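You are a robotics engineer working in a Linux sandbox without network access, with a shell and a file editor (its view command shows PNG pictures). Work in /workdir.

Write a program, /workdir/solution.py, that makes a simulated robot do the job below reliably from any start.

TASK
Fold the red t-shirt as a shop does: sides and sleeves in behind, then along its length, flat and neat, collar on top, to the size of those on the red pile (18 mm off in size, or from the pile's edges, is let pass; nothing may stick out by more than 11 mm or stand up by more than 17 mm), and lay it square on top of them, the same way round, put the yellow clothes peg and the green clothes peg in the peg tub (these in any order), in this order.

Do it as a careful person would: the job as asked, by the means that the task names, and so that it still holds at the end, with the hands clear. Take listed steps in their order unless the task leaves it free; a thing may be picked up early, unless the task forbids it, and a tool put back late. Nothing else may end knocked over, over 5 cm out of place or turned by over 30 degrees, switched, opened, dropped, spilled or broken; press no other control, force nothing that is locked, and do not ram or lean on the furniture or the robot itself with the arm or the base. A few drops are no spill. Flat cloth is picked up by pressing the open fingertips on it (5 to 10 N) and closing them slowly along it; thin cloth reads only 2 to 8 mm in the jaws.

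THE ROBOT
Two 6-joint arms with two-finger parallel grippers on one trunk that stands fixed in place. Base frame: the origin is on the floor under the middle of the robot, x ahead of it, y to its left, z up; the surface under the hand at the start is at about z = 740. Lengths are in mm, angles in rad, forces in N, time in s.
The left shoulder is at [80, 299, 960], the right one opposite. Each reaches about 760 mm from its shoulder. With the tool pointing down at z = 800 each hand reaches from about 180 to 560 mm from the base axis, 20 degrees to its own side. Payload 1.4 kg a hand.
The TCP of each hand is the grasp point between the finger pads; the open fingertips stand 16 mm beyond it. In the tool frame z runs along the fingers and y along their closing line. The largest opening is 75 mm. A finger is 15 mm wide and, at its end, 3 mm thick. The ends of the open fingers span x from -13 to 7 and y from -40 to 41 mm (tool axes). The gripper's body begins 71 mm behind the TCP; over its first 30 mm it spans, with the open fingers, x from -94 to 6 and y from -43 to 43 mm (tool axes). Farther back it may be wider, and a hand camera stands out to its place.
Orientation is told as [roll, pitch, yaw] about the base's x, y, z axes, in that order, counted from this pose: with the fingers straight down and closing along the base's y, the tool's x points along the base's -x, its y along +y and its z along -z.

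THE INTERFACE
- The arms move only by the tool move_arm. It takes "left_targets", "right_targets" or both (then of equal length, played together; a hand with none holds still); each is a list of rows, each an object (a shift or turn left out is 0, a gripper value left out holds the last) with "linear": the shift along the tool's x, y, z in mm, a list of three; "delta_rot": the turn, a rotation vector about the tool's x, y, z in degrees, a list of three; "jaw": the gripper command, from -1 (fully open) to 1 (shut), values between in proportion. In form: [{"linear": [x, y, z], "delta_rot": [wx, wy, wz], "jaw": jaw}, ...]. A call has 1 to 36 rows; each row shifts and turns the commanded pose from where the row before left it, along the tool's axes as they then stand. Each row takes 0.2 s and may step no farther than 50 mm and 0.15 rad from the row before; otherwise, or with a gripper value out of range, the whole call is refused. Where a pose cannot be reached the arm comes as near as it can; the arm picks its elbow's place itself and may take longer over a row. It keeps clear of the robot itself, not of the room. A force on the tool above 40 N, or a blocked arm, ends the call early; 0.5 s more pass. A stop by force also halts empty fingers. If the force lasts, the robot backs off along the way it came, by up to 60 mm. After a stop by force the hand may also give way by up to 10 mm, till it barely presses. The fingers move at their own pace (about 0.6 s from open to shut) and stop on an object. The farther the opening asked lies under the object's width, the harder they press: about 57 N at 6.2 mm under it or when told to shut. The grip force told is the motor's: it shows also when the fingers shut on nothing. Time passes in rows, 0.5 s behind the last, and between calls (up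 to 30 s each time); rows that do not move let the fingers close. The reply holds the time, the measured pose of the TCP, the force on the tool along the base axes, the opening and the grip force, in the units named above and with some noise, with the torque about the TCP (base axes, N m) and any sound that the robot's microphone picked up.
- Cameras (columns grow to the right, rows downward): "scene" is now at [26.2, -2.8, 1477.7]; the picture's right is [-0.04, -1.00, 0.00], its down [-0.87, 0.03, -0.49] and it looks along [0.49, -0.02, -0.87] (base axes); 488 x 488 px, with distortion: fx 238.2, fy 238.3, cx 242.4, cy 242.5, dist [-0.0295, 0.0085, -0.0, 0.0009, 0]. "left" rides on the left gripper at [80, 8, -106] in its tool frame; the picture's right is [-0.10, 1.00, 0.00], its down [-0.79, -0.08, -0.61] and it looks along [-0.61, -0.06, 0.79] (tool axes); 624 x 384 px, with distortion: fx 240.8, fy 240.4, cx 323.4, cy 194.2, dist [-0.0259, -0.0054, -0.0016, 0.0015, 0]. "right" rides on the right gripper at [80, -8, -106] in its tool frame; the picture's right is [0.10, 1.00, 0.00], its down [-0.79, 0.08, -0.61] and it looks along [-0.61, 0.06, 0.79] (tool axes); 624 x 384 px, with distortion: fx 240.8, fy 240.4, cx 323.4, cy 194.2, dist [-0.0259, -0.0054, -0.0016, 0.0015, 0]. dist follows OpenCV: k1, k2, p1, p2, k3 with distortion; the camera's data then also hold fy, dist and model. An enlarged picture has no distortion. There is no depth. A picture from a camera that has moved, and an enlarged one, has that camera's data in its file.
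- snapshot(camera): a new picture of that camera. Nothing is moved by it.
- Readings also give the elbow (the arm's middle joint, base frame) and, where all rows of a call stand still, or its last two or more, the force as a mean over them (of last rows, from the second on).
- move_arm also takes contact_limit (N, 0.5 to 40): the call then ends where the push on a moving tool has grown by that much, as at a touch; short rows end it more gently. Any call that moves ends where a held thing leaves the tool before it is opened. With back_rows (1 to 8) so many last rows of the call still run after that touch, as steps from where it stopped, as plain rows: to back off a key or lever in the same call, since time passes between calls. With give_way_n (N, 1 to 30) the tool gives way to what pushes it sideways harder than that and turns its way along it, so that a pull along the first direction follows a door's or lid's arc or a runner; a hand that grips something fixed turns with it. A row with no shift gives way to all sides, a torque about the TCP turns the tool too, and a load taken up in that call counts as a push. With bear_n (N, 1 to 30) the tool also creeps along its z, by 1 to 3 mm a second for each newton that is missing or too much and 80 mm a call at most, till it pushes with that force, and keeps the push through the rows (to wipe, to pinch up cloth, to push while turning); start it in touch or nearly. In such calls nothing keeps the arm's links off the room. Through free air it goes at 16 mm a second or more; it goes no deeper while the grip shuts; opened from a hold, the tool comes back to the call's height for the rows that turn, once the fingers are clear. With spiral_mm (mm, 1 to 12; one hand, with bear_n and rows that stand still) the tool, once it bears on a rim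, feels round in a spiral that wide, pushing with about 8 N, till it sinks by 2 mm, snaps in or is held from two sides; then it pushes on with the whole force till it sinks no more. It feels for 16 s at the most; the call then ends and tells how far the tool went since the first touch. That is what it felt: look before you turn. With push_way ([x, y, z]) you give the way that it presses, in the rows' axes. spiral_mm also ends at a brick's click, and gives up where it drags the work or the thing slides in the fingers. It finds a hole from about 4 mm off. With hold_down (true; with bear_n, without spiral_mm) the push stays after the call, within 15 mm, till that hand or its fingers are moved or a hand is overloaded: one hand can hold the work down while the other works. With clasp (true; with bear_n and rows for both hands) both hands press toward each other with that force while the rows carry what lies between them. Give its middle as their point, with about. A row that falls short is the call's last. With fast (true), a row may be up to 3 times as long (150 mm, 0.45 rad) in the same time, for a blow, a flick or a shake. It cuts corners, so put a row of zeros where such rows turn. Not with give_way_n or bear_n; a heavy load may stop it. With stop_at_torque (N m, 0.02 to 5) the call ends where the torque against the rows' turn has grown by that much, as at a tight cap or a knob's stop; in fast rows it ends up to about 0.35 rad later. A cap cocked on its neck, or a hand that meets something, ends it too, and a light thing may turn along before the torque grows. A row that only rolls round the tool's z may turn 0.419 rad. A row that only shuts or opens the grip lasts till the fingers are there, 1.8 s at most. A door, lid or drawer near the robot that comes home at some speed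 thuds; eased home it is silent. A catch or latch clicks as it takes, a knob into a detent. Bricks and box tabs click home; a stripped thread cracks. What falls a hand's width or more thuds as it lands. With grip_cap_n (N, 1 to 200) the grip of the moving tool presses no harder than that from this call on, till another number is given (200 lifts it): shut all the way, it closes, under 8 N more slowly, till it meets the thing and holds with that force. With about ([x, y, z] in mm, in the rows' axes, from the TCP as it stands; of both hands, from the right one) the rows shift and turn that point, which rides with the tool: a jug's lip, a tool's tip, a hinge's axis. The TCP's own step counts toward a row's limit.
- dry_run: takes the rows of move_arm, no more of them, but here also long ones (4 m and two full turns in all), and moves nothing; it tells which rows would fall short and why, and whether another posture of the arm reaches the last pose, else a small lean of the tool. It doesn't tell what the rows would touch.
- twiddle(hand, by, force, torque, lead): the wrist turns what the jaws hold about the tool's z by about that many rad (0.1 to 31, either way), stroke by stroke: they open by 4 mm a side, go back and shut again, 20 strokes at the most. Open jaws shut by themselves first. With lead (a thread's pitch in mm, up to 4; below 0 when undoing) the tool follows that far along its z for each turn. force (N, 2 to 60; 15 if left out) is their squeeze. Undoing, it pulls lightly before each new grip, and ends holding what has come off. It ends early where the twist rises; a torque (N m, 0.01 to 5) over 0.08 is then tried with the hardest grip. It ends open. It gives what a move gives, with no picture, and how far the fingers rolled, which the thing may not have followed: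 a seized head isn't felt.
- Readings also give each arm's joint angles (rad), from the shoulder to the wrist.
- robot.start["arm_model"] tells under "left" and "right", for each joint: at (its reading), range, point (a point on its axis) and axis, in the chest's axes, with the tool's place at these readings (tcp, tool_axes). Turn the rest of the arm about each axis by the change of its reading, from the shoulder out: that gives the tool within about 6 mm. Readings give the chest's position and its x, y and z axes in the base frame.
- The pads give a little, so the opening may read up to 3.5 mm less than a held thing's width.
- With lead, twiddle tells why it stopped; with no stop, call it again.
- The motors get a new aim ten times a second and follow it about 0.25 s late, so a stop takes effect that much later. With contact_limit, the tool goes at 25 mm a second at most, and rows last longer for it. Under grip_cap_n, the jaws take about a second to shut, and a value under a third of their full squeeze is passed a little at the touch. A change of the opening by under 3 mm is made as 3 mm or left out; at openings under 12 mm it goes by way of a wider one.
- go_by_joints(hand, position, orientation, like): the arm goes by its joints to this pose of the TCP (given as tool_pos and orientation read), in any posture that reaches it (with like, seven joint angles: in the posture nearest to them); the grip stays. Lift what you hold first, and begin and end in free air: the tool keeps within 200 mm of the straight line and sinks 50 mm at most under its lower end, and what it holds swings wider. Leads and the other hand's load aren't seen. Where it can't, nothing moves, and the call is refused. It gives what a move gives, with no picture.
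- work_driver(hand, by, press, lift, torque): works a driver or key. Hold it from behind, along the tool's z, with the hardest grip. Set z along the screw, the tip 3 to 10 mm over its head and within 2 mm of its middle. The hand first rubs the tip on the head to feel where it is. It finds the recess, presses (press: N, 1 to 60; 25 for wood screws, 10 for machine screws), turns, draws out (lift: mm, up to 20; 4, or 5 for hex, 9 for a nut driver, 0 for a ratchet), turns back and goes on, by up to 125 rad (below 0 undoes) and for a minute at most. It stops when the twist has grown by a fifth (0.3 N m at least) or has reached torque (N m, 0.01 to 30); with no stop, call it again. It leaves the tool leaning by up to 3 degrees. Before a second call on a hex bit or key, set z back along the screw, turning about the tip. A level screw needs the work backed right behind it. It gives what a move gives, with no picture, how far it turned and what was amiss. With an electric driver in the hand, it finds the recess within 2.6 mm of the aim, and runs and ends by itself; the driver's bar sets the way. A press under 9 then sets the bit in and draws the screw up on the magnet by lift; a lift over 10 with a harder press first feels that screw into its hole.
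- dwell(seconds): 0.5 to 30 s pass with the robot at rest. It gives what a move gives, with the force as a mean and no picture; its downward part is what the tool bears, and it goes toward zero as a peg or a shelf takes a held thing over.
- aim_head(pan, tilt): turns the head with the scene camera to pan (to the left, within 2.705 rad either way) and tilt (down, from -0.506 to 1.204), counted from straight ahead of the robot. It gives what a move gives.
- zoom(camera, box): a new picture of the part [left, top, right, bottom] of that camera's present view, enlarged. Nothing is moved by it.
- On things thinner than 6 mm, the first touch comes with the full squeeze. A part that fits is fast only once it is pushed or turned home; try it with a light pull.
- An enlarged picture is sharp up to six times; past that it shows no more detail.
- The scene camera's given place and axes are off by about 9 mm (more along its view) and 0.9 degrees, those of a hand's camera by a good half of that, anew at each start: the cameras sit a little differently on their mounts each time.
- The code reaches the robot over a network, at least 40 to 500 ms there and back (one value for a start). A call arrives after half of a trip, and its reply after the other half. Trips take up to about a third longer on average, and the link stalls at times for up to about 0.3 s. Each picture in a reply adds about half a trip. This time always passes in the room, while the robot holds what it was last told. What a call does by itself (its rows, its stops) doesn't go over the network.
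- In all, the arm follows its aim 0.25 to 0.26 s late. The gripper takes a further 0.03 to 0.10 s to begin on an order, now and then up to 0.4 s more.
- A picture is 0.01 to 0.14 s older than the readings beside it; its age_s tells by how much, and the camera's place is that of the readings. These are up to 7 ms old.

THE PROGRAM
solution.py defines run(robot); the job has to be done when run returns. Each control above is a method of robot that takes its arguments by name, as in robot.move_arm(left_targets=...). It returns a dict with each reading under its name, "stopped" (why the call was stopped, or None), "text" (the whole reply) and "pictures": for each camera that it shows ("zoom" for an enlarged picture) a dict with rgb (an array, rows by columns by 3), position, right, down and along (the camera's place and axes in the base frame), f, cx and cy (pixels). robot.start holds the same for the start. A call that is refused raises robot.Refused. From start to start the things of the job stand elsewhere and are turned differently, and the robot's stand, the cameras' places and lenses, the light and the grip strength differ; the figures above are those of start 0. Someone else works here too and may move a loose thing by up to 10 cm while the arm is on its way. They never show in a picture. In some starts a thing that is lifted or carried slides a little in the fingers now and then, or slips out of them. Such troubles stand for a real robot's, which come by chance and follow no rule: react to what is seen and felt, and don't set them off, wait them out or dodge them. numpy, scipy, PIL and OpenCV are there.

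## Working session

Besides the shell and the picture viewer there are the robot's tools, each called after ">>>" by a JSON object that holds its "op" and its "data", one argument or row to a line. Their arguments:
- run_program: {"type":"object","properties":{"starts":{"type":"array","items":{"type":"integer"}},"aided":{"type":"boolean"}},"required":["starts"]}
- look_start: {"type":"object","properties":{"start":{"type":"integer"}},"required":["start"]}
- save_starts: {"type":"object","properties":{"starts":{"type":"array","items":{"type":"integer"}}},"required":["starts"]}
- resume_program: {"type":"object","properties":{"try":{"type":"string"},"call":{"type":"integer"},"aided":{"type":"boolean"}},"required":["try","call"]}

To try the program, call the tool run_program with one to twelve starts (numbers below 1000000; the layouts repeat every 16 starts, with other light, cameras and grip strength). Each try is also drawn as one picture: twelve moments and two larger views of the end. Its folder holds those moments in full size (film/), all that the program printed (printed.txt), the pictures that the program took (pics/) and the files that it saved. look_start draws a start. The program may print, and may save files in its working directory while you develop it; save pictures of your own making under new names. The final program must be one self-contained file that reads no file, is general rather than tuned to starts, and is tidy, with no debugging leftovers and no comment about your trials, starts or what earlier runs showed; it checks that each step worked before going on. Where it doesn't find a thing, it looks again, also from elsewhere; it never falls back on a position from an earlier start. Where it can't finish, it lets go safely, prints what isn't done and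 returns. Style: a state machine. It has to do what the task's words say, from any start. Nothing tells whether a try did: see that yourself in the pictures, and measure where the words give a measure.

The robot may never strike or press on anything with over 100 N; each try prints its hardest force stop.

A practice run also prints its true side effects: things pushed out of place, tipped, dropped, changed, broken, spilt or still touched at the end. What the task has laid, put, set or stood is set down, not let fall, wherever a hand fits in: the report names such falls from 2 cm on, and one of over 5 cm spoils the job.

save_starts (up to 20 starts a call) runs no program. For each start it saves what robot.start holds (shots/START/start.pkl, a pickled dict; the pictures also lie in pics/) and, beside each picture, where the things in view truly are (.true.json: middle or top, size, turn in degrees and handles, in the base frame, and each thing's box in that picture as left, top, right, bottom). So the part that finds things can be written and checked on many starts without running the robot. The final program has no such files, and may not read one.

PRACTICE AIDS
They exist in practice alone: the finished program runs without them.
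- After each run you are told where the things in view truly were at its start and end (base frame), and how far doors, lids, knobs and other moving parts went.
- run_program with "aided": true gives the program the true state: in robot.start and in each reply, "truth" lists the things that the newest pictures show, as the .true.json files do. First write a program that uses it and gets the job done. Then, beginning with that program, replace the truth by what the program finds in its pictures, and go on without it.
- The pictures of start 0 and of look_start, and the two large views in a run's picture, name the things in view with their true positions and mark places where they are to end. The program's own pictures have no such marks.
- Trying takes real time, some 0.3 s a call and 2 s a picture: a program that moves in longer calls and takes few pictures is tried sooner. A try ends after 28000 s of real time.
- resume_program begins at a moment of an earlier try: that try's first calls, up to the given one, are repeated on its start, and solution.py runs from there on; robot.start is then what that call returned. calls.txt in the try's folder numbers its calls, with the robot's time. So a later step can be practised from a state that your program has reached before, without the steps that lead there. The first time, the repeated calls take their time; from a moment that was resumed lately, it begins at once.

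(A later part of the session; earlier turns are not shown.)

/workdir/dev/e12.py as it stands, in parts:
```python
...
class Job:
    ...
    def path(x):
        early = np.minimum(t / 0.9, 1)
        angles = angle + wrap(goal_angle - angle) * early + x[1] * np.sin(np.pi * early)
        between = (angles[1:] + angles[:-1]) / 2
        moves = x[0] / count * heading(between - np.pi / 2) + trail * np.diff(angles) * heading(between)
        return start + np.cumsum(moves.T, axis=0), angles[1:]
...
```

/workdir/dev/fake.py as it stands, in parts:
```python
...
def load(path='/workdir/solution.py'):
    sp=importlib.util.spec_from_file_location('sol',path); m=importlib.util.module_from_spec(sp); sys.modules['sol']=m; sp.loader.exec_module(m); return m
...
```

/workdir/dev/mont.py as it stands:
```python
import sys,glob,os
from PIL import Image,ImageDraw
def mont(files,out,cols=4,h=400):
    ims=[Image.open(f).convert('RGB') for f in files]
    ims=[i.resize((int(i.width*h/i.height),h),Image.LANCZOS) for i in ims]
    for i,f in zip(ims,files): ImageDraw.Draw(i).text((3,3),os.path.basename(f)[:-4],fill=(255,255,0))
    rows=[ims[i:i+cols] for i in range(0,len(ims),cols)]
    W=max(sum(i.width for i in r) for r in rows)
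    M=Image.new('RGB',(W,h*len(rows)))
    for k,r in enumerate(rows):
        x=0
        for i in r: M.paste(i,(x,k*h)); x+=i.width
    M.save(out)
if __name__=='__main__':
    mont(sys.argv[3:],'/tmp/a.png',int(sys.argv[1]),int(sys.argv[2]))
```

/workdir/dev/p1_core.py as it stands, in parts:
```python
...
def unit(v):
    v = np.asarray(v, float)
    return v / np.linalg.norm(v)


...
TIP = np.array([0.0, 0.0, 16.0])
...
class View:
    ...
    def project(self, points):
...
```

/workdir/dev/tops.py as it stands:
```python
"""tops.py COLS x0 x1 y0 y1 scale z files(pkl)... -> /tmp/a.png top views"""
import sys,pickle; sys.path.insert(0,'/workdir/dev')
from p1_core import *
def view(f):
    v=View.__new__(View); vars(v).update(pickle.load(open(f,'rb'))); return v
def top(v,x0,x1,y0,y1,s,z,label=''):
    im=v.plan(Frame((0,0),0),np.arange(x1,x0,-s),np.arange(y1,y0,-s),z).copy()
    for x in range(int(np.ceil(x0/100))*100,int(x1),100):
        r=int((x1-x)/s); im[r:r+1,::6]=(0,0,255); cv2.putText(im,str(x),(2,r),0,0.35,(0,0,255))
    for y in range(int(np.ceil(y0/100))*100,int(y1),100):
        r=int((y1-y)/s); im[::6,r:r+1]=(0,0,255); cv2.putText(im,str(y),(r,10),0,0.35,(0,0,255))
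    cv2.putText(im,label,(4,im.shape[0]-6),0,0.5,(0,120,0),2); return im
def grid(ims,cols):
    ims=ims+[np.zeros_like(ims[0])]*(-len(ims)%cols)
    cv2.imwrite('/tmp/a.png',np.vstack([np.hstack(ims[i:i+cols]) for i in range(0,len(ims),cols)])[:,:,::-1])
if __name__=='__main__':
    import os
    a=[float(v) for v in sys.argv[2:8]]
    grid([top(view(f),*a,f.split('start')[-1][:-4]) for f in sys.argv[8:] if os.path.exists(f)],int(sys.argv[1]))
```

View /tmp/a.png

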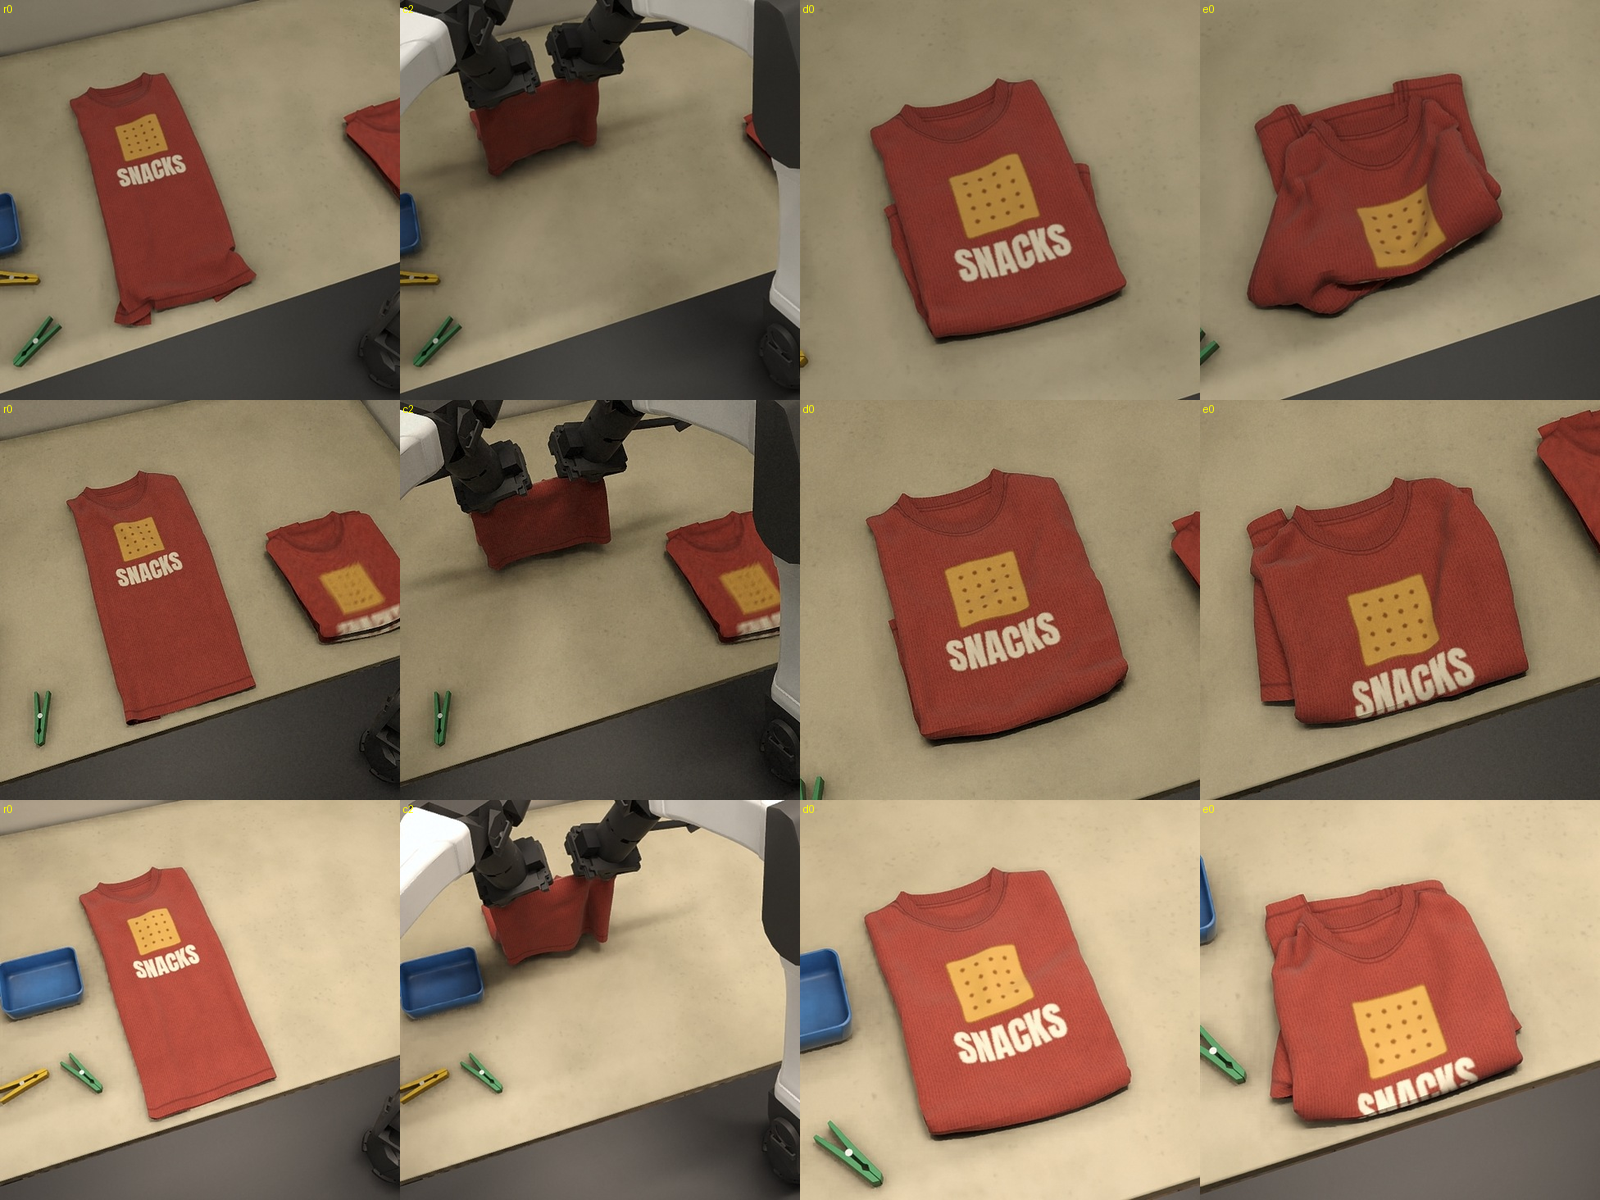

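```bash
cd /workdir && for s in 0 1 2 3 4 5 6 7 8 9 12 15; do echo "== $s"; grep -E "^(piles|pressed|drag miss|pile off|pile back|trouble)" runs/025_start$s/log.txt | cut -c1-170; done; ls runs/025_start4
```

```text
== 0
piles [([363.0, -525.0, 771.0], -91.0), ([360.0, -534.0, 750.0], -93.0)]
trouble right hand would fall short: row 6, 7 (row 6: the arm would meet the robot's body; short by 7.0 mm and 0.0 rad; no clear posture reaches the last pose from here; 
== 1
piles [([358.0, -585.0, 771.0], -85.0), ([360.0, -590.0, 750.0], -88.0)]
pressed [-3.2  2.4 -1.3] [-1.   3.4 11.2]
drag miss [-14.6  11.5] [ 1.3 -4.3 10.5]
piles [([327.0, -397.0, 771.0], -84.0), ([336.0, -429.0, 750.0], -87.0)]
piles [([320.0, -336.0, 771.0], -76.0), ([332.0, -363.0, 750.0], -80.0)]
pile off target [-14.8  26.7] 6.478479476582838
trouble left hand would fall short: row 9 (row 9: the arm would meet the other arm; short by 4.0 mm and 0.017 rad; no clear posture reaches the last pose from here; it do
== 2
piles [([455.0, -680.0, 771.0], -90.0), ([453.0, -689.0, 750.0], -93.0)]
trouble right hand would fall short: row 6 (row 6: the arm would meet the robot's body; short by 15.0 mm and 0.0 rad; no clear posture reaches the last pose from here; it
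== 3
piles [([403.0, -647.0, 771.0], -89.0), ([401.0, -655.0, 750.0], -91.0)]
trouble right hand would fall short: row 6, 7 (row 6: the arm would meet the robot's body; short by 9.0 mm and 0.0 rad; no clear posture reaches the last pose from here; 
== 4
piles [([370.0, -723.0, 771.0], -92.0), ([367.0, -733.0, 750.0], -95.0)]
pressed [-1.5  4.3 -4.4] [ 3.  -1.2 13.9]
drag miss [-18.8  20.2] [ 0.9 -4.6 13. ]
piles [([327.0, -419.0, 771.0], -86.0), ([337.0, -445.0, 750.0], -87.0)]
piles [([324.0, -366.0, 771.0], -77.0), ([337.0, -387.0, 750.0], -78.0)]
pile off target [-14.9  20.2] 3.5187496234038376
piles [([323.0, -367.0, 771.0], -76.0), ([336.0, -387.0, 750.0], -77.0)]
trouble stopped in row 8 (left hand): the force on the tool passed its limit at 40 N (the readings are from after the stop); the commanded pose is now the measured one
== 5
piles [([457.0, -684.0, 771.0], -110.0), ([452.0, -689.0, 750.0], -113.0)]
pressed [-6.   4.8 -1.7] [ 1.2  0.7 14.2]
drag miss [-5.6  5.5] [ 2.1 -4.1 14.1]
piles [([349.0, -430.0, 771.0], -83.0), ([358.0, -439.0, 750.0], -86.0)]
piles [([342.0, -373.0, 771.0], -79.0), ([351.0, -378.0, 750.0], -82.0)]
pile off target [-5.1  9.2] 2.584967907104928
piles [([327.0, -360.0, 771.0], -85.0), ([343.0, -399.0, 750.0], -89.0)]
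trouble stopped in row 12 (right hand): the force on the tool passed its limit at 40 N (the readings are from after the stop); the commanded pose is now the measured one
== 6
piles [([436.0, -666.0, 771.0], -89.0), ([434.0, -674.0, 750.0], -91.0)]
trouble right hand would fall short: row 6, 7 (row 6: the arm would meet the robot's body; short by 12.0 mm and 0.0 rad; no clear posture reaches the last pose from here;
== 7
piles [([347.0, -588.0, 771.0], -102.0), ([343.0, -601.0, 750.0], -105.0)]
trouble right hand would fall short: row 6 (row 6: the arm would meet the robot's body; short by 5.0 mm and 0.0 rad; no clear posture reaches the last pose from here; it 
== 8
piles [([361.0, -420.0, 771.0], -88.0), ([359.0, -427.0, 750.0], -91.0)]
pressed [-4.2 -0.2 -3. ] [ 0.3  1.2 12.9]
drag miss [-42.5  15.7] [ 3.4 -0.7 10.5]
piles [([306.0, -402.0, 771.0], -85.0), ([308.0, -406.0, 750.0], -87.0)]
piles [([316.0, -374.0, 771.0], -76.0), ([319.0, -375.0, 750.0], -78.0)]
pile off target [-22.2   0.2] 5.692269479944657
piles [([316.0, -374.0, 771.0], -76.0), ([319.0, -375.0, 750.0], -78.0)]
pressed [-10.1   2.1   0.3] [-0.3  0.8 11.4]
drag miss [ 29.7 -20.9] [-3.4  2.6  6.5]
piles [([366.0, -416.0, 771.0], -80.0), ([369.0, -417.0, 750.0], -82.0)]
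pile back [5.1 3.8] 7.999999999999986
== 9
piles [([362.0, -474.0, 771.0], -77.0), ([365.0, -475.0, 750.0], -80.0)]
trouble right hand would fall short: row 6, 7 (row 6: the arm would meet the robot's body; short by 4.0 mm and 0.0 rad; no clear posture reaches the last pose from here; 
== 12
piles [([593.0, -609.0, 771.0], -102.0), ([589.0, -622.0, 750.0], -104.0)]
pressed [-8.8  7.2 -3.4] [ 1.5  0.9 13. ]
drag miss [-9.3  0.4] [ 2.6 -2.3 15.1]
piles [([355.0, -419.0, 771.0], -85.0), ([358.0, -424.0, 750.0], -87.0)]
piles [([352.0, -363.0, 771.0], -80.0), ([355.0, -364.0, 750.0], -82.0)]
pile off target [-3.1  2.4] 3.413269298838987
piles [([352.0, -363.0, 771.0], -80.0), ([355.0, -364.0, 750.0], -82.0)]
trouble right hand would fall short: row 5 (row 5: the arm would meet the robot's body; short by 19.0 mm and 0.07 rad; no clear posture reaches the last pose from here; i
== 15
piles [([383.0, -491.0, 771.0], -86.0), ([384.0, -497.0, 750.0], -89.0)]
trouble right hand would fall short: row 6 (row 6: the arm would meet the robot's body; short by 5.0 mm and 0.0 rad; no clear posture reaches the last pose from here; it 
c2.jpg
c2.pkl
c2left.jpg
c2left.pkl
c2right.jpg
c2right.pkl
calls.txt
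d0.jpg
d0.pkl
d1.jpg
d1.pkl
d1left.jpg
d1left.pkl
d1right.jpg
d1right.pkl
d2.jpg
d2.pkl
d2left.jpg
d2left.pkl
d2right.jpg
d2right.pkl
d3.jpg
d3.pkl
d4.jpg
d4.pkl
d4left.jpg
d4left.pkl
d4right.jpg
d4right.pkl
e0.jpg
e0.pkl
e1.jpg
e1.pkl
e2.jpg
e2.pkl
f1.jpg
f1.pkl
f1left.jpg
f1left.pkl
f1right.jpg
f1right.pkl
f2.jpg
f2.pkl
f2left.jpg
f2left.pkl
f2right.jpg
f2right.pkl
f3.jpg
f3.pkl
f3left.jpg
f3left.pkl
f3right.jpg
f3right.pkl
f4.jpg
f4.pkl
film
film.png
log.txt
pics
printed.txt
r0.jpg
r0.pkl
s0.jpg
s0.pkl
shove-1right.jpg
shove-1right.pkl
shove1left.jpg
shove1left.pkl
solution.py
state_clear_pegs.pkl
state_fetch_pile.pkl
state_fold_sides.pkl
state_return_pile.pkl
state_roll.pkl
state_setup.pkl
state_stack.pkl
state_take_up.pkl
state_tuck.pkl
trouble.jpg
```

```bash
cd /workdir && python3 - <<'E'
import pickle,numpy as np
st=pickle.load(open('shots/0/start.pkl','rb'))
for s in ('left','right'):
    print(np.round(np.degrees(st['arm_model'][s]['range']),0).tolist())
E
ls runs/025_start4/film runs/025_start8/*.jpg; cat runs/025_start8/printed.txt | tail -30
```

```text
[[-148.0, 173.0], [-88.0, 118.0], [0.0, 0.0], [2.0, 175.0], [-88.0, 88.0], [2.0, 178.0], [-118.0, 118.0]]
[[-148.0, 173.0], [-88.0, 118.0], [0.0, 0.0], [2.0, 175.0], [-88.0, 88.0], [2.0, 178.0], [-118.0, 118.0]]
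runs/025_start8/c2.jpg
runs/025_start8/c2left.jpg
runs/025_start8/c2right.jpg
runs/025_start8/d0.jpg
runs/025_start8/d1.jpg
runs/025_start8/d1left.jpg
runs/025_start8/d1right.jpg
runs/025_start8/d2.jpg
runs/025_start8/d2left.jpg
runs/025_start8/d2right.jpg
runs/025_start8/d3.jpg
runs/025_start8/d4.jpg
runs/025_start8/d4left.jpg
runs/025_start8/d4right.jpg
runs/025_start8/e0.jpg
runs/025_start8/e1.jpg
runs/025_start8/e2.jpg
runs/025_start8/f1.jpg
runs/025_start8/f1left.jpg
runs/025_start8/f1right.jpg
runs/025_start8/f2.jpg
runs/025_start8/f2left.jpg
runs/025_start8/f2right.jpg
runs/025_start8/f3.jpg
runs/025_start8/f3left.jpg
runs/025_start8/f3right.jpg
runs/025_start8/f4.jpg
runs/025_start8/g0right.jpg
runs/025_start8/g1.jpg
runs/025_start8/r0.jpg
runs/025_start8/s0.jpg
runs/025_start8/shove-1right.jpg

runs/025_start4/film:
00_0s.png
01_16s.png
02_34s.png
03_54s.png
04_76s.png
05_94s.png
06_117s.png
07_142s.png
08_173s.png
09_205s.png
10_246s.png
11_260s.png
t 268.5
```

```bash
cd /workdir && python3 dev/mont.py 3 480 runs/025_start4/{shove-1right,shove1left,trouble}.jpg runs/025_start8/{f1,f3,g1}.jpg
```

```text
(no output)
```

View /tmp/a.png

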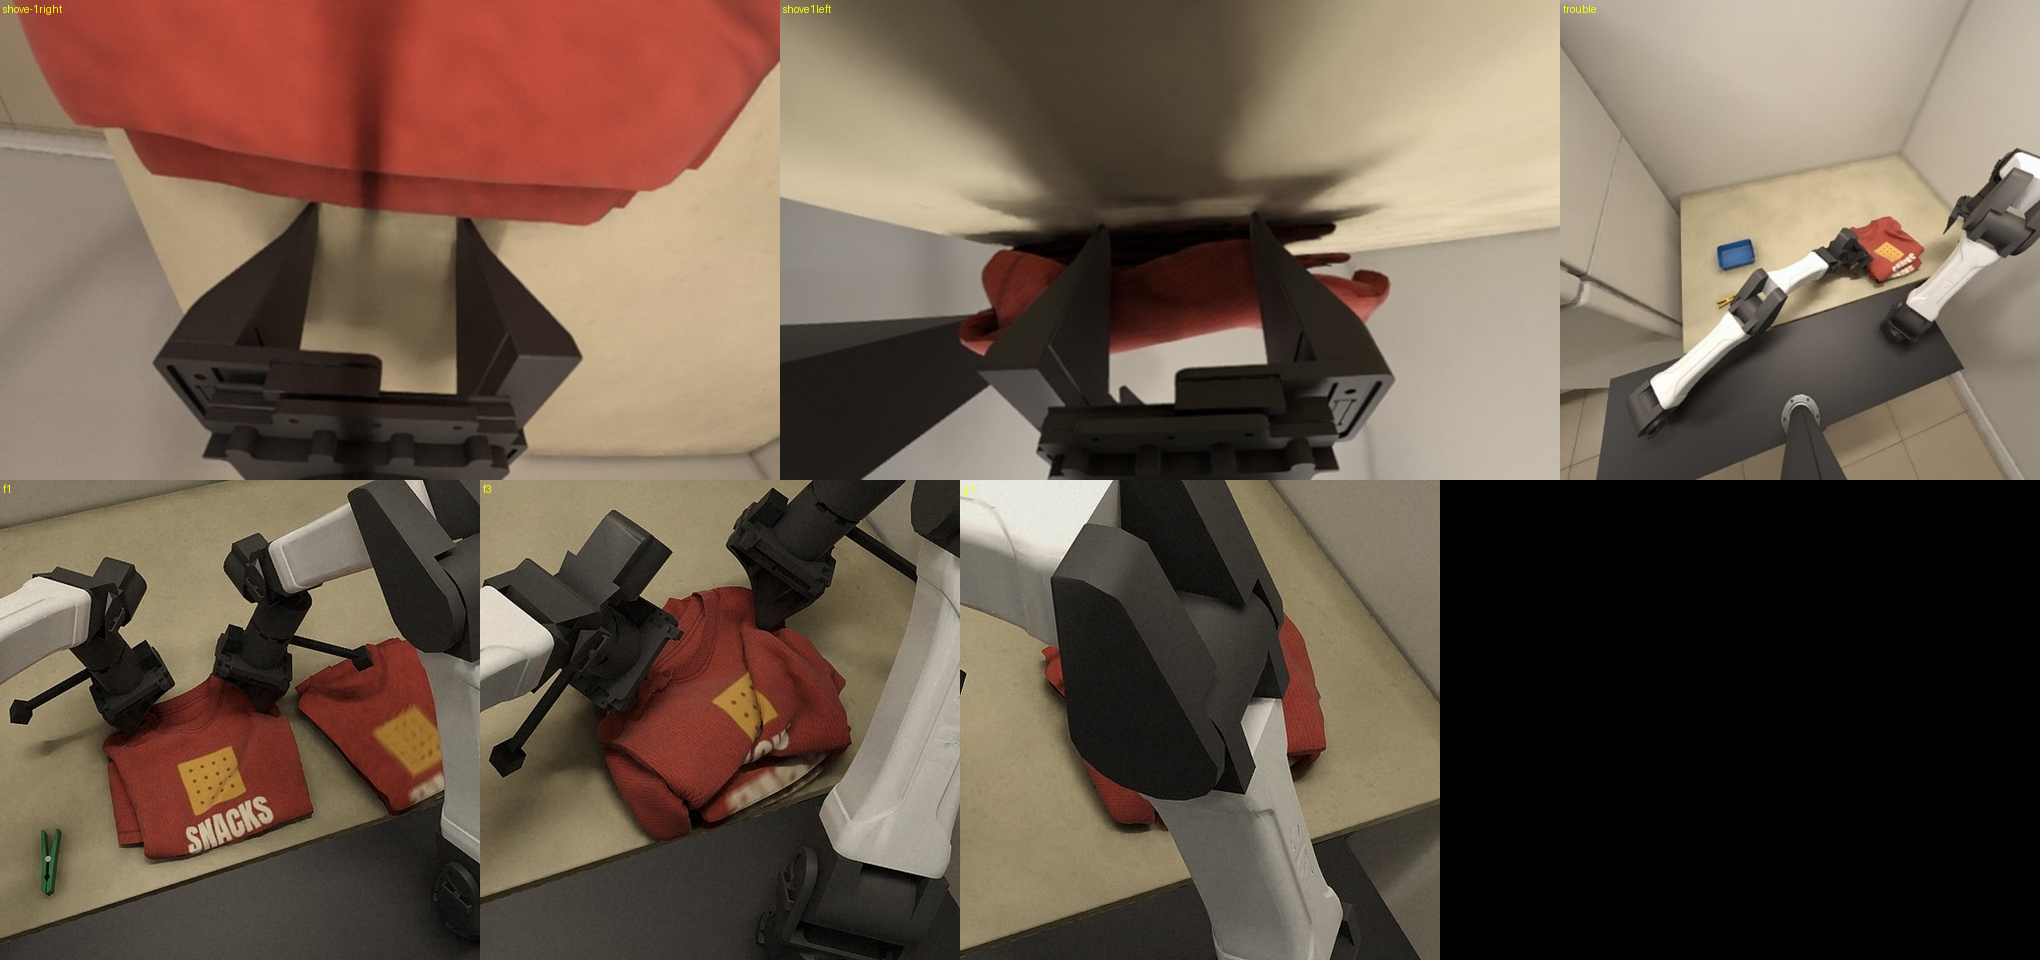

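```bash
cd /workdir && for s in 0 1 2 3 4 5 6 7 8 9 12 15; do echo "== $s"; grep -E "^(widths|tuck widths|packet d0|strip)" runs/025_start$s/log.txt | cut -c1-190; done
cat > /tmp/fing.py <<'E'
import sys,pickle; sys.path.insert(0,'/workdir/dev')
from tops import *
ims=[]
for d,n,side in (('025_start8','f1','left'),('025_start4','f1','left'),('025_start4','d1','left'),('025_start8','d1','right')):
    st=pickle.load(open(f'/workdir/runs/{d}/state_tuck.pkl','rb'))['arms'][side]
    h=view(f'/workdir/runs/{d}/{n}{side}.pkl'); v=view(f'/workdir/runs/{d}/{n}.pkl')
    tool=h.axes@st['eye_axes'].T; tip=h.place-tool@(st['eye']-TIP)
    xs=np.arange(-110,40,0.3); zs=np.arange(-130,20,0.3)
    Z,X=np.meshgrid(zs,xs,indexing='ij'); P=tip+X[...,None]*tool[:,0]+Z[...,None]*tool[:,2]
    px=v.project(P).astype(np.float32); im=cv2.remap(v.rgb,px[...,0],px[...,1],cv2.INTER_CUBIC)
    im=(255*(im/255.)**0.5).astype(np.uint8)
    for k in range(-120,20,20):
        im[int((k+130)/0.3),::8]=(0,0,255)
        if k>-110: im[::8,int((k+110)/0.3)]=(0,0,255)
    print(np.round(unit(tip-v.place)@tool,2)); ims.append(im)
grid(ims,4)
E
python3 /tmp/fing.py
```

```text
== 0
strip [ 205. -110.] -0.0
widths [217.8 219.1] edges [-111.9  105.8] [ 110.  -110.5] length 487.30659080239144 hem [ 220.5 -112.9] hem slope -1.248520325474893 angle 0.2928592822131146
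tuck widths [5.9, 5.0]
tuck widths again [5.9, 7.5]
packet d0 [ 283.5 -108.5] -6.1 width 225 slopes [-5.3 -6.8  7.1] edges [ 112.9 -104.8] size [330.  226.8]
== 1
strip [ 205. -110.] -0.0
widths [201.7 197. ] edges [-99.7 102.4] [  98.4 -101. ] length 477.03108902729633 hem [ 219.  -108.7] hem slope 1.900217815888484 angle -0.08051727957965862
tuck widths [6.5, 7.3]
packet d0 [ 295.  -108.7] 0.5 width 216 slopes [ 2.2 -1.1  2.2] edges [ 100.9 -101. ] size [304.4 228.3]
== 2
strip [ 205. -110.] -0.0
widths [217.4 224.1] edges [-106.3  110.6] [ 111.4 -110. ] length 491.6687759427141 hem [ 211.3 -108. ] hem slope -1.5978599319912747 angle -1.0456738657082576
tuck widths [6.5, 4.7]
tuck widths again [6.5, 6.8]
packet d0 [ 276.3 -106.6] -8.7 width 225 slopes [-10.1  -7.5  10.4] edges [ 121.3 -111.4] size [320.8 235.9]
== 3
strip [ 205. -110.] -0.0
widths [212.4 222.5] edges [-101.7  110. ] [ 108.6 -110.6] length 491.610683987 hem [ 212.4 -105.9] hem slope -1.457087145467132 angle -0.7241320801880938
tuck widths [6.7, 4.4]
tuck widths again [6.7, 6.7]
packet d0 [ 288.1 -111.3] -5.6 width 219 slopes [-5.6 -5.6  7.1] edges [ 110.9 -106.9] size [317.4 222.5]
== 4
strip [ 205.  -133.1] -0.0
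widths [205.7 220. ] edges [-107.7   96.9] [ 106.1 -108.9] length 488.6764596513954 hem [ 210.3 -138.4] hem slope -0.7382092152054146 angle 0.07616279074145325
tuck widths [7.7, 6.8]
packet d0 [ 290.8 -137.2] -0.8 width 212 slopes [-2.1  0.4  3.7] edges [ 114.1 -111.7] size [320.2 226. ]
== 5
strip [ 236.8 -116.1] -3.6398636412415852
widths [211.5 201.5] edges [-103.3  108.9] [ 100.7 -103.3] length 487.10124176179005 hem [ 243.8 -113.6] hem slope -0.016311574703392707 angle -3.090571112415378
tuck widths [7.7, 5.4]
tuck widths again [7.7, 7.4]
packet d0 [ 306.3 -121.5] -7.6 width 224 slopes [-10.9  -4.3   7.5] edges [ 127.5 -122.5] size [290.  250.8]
== 6
strip [ 205. -110.] -0.0
widths [201.8 222.5] edges [-96.2 104. ] [ 106.  -109.4] length 498.99361031249987 hem [ 209.6 -106.1] hem slope -4.007472090210505 angle -0.6497469647335812
tuck widths [7.5, 4.4]
tuck widths again [7.5, 7.8]
packet d0 [ 283.7 -105.5] -9.6 width 223 slopes [-9.6 -9.7  6.4] edges [ 112.2 -107.8] size [327.6 223.1]
== 7
strip [ 205. -110.] -0.0
widths [202.3 211.5] edges [-96.9 104.7] [ 103.8 -104.2] length 497.1110357951209 hem [ 210.8 -106.2] hem slope -2.529808077028688 angle -1.2208470433737502
tuck widths [8.5, 4.4]
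tuck widths again [8.5, 7.8]
packet d0 [ 282.1 -109.1] -6.1 width 210 slopes [-6.7 -5.5  6.1] edges [ 110.3 -103.3] size [326.8 217. ]
== 8
strip [ 205. -110.] -0.0
widths [211.9 227.9] edges [-101.7  109.1] [ 111. -113.] length 495.28243949287366 hem [ 210.8 -106.4] hem slope -0.7908617784688089 angle -1.407322363860743
tuck widths [6.5, 7.6]
packet d0 [ 293.1 -110.5] -1.8 width 227 slopes [-1.7 -2.  -0.9] edges [ 114.4 -111.7] size [326.6 233.7]
== 9
strip [ 205. -110.] -0.0
widths [229.8 209.9] edges [-120.9  110.3] [ 110.5 -108.1] length 484.3729236164339 hem [ 215.6 -115.2] hem slope -0.8721198610360854 angle 0.5604337750018624
tuck widths [7.5, 5.3]
tuck widths again [7.5, 7.8]
packet d0 [ 283.8 -107.4] -7.0 width 230 slopes [-4.9 -9.2  9.4] edges [ 107.4 -103.4] size [319.  233.6]
== 12
strip [244.5 -94.2] -4.520938316217241
widths [207.2 209.4] edges [-100.   107.1] [ 103.7 -105.1] length 492.3589066657686 hem [250.4 -91.3] hem slope 0.7331543385311694 angle -5.54588237940778
tuck widths [6.5, 4.7]
tuck widths again [6.5, 6.5]
packet d0 [ 293.8 -106.3] -8.8 width 214 slopes [-10.4  -7.2   4.9] edges [ 116.4 -106.8] size [304.7 232.9]
== 15
strip [ 205. -110.] -0.0
widths [210.8 213.8] edges [-103.9  106.7] [ 106.5 -108.6] length 488.3593368670219 hem [ 207.1 -108.6] hem slope -1.0021824379523392 angle -0.9805124849928353
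tuck widths [6.7, 4.6]
tuck widths again [6.7, 7.4]
packet d0 [ 282.  -111.9] -6.3 width 221 slopes [-5.  -7.6  8.5] edges [ 109.1 -100.9] size [317.5 221.5]
[0.18 0.64 0.75]
[0.13 0.58 0.81]
[0.03 0.55 0.84]
[ 0.   -0.7   0.71]
```

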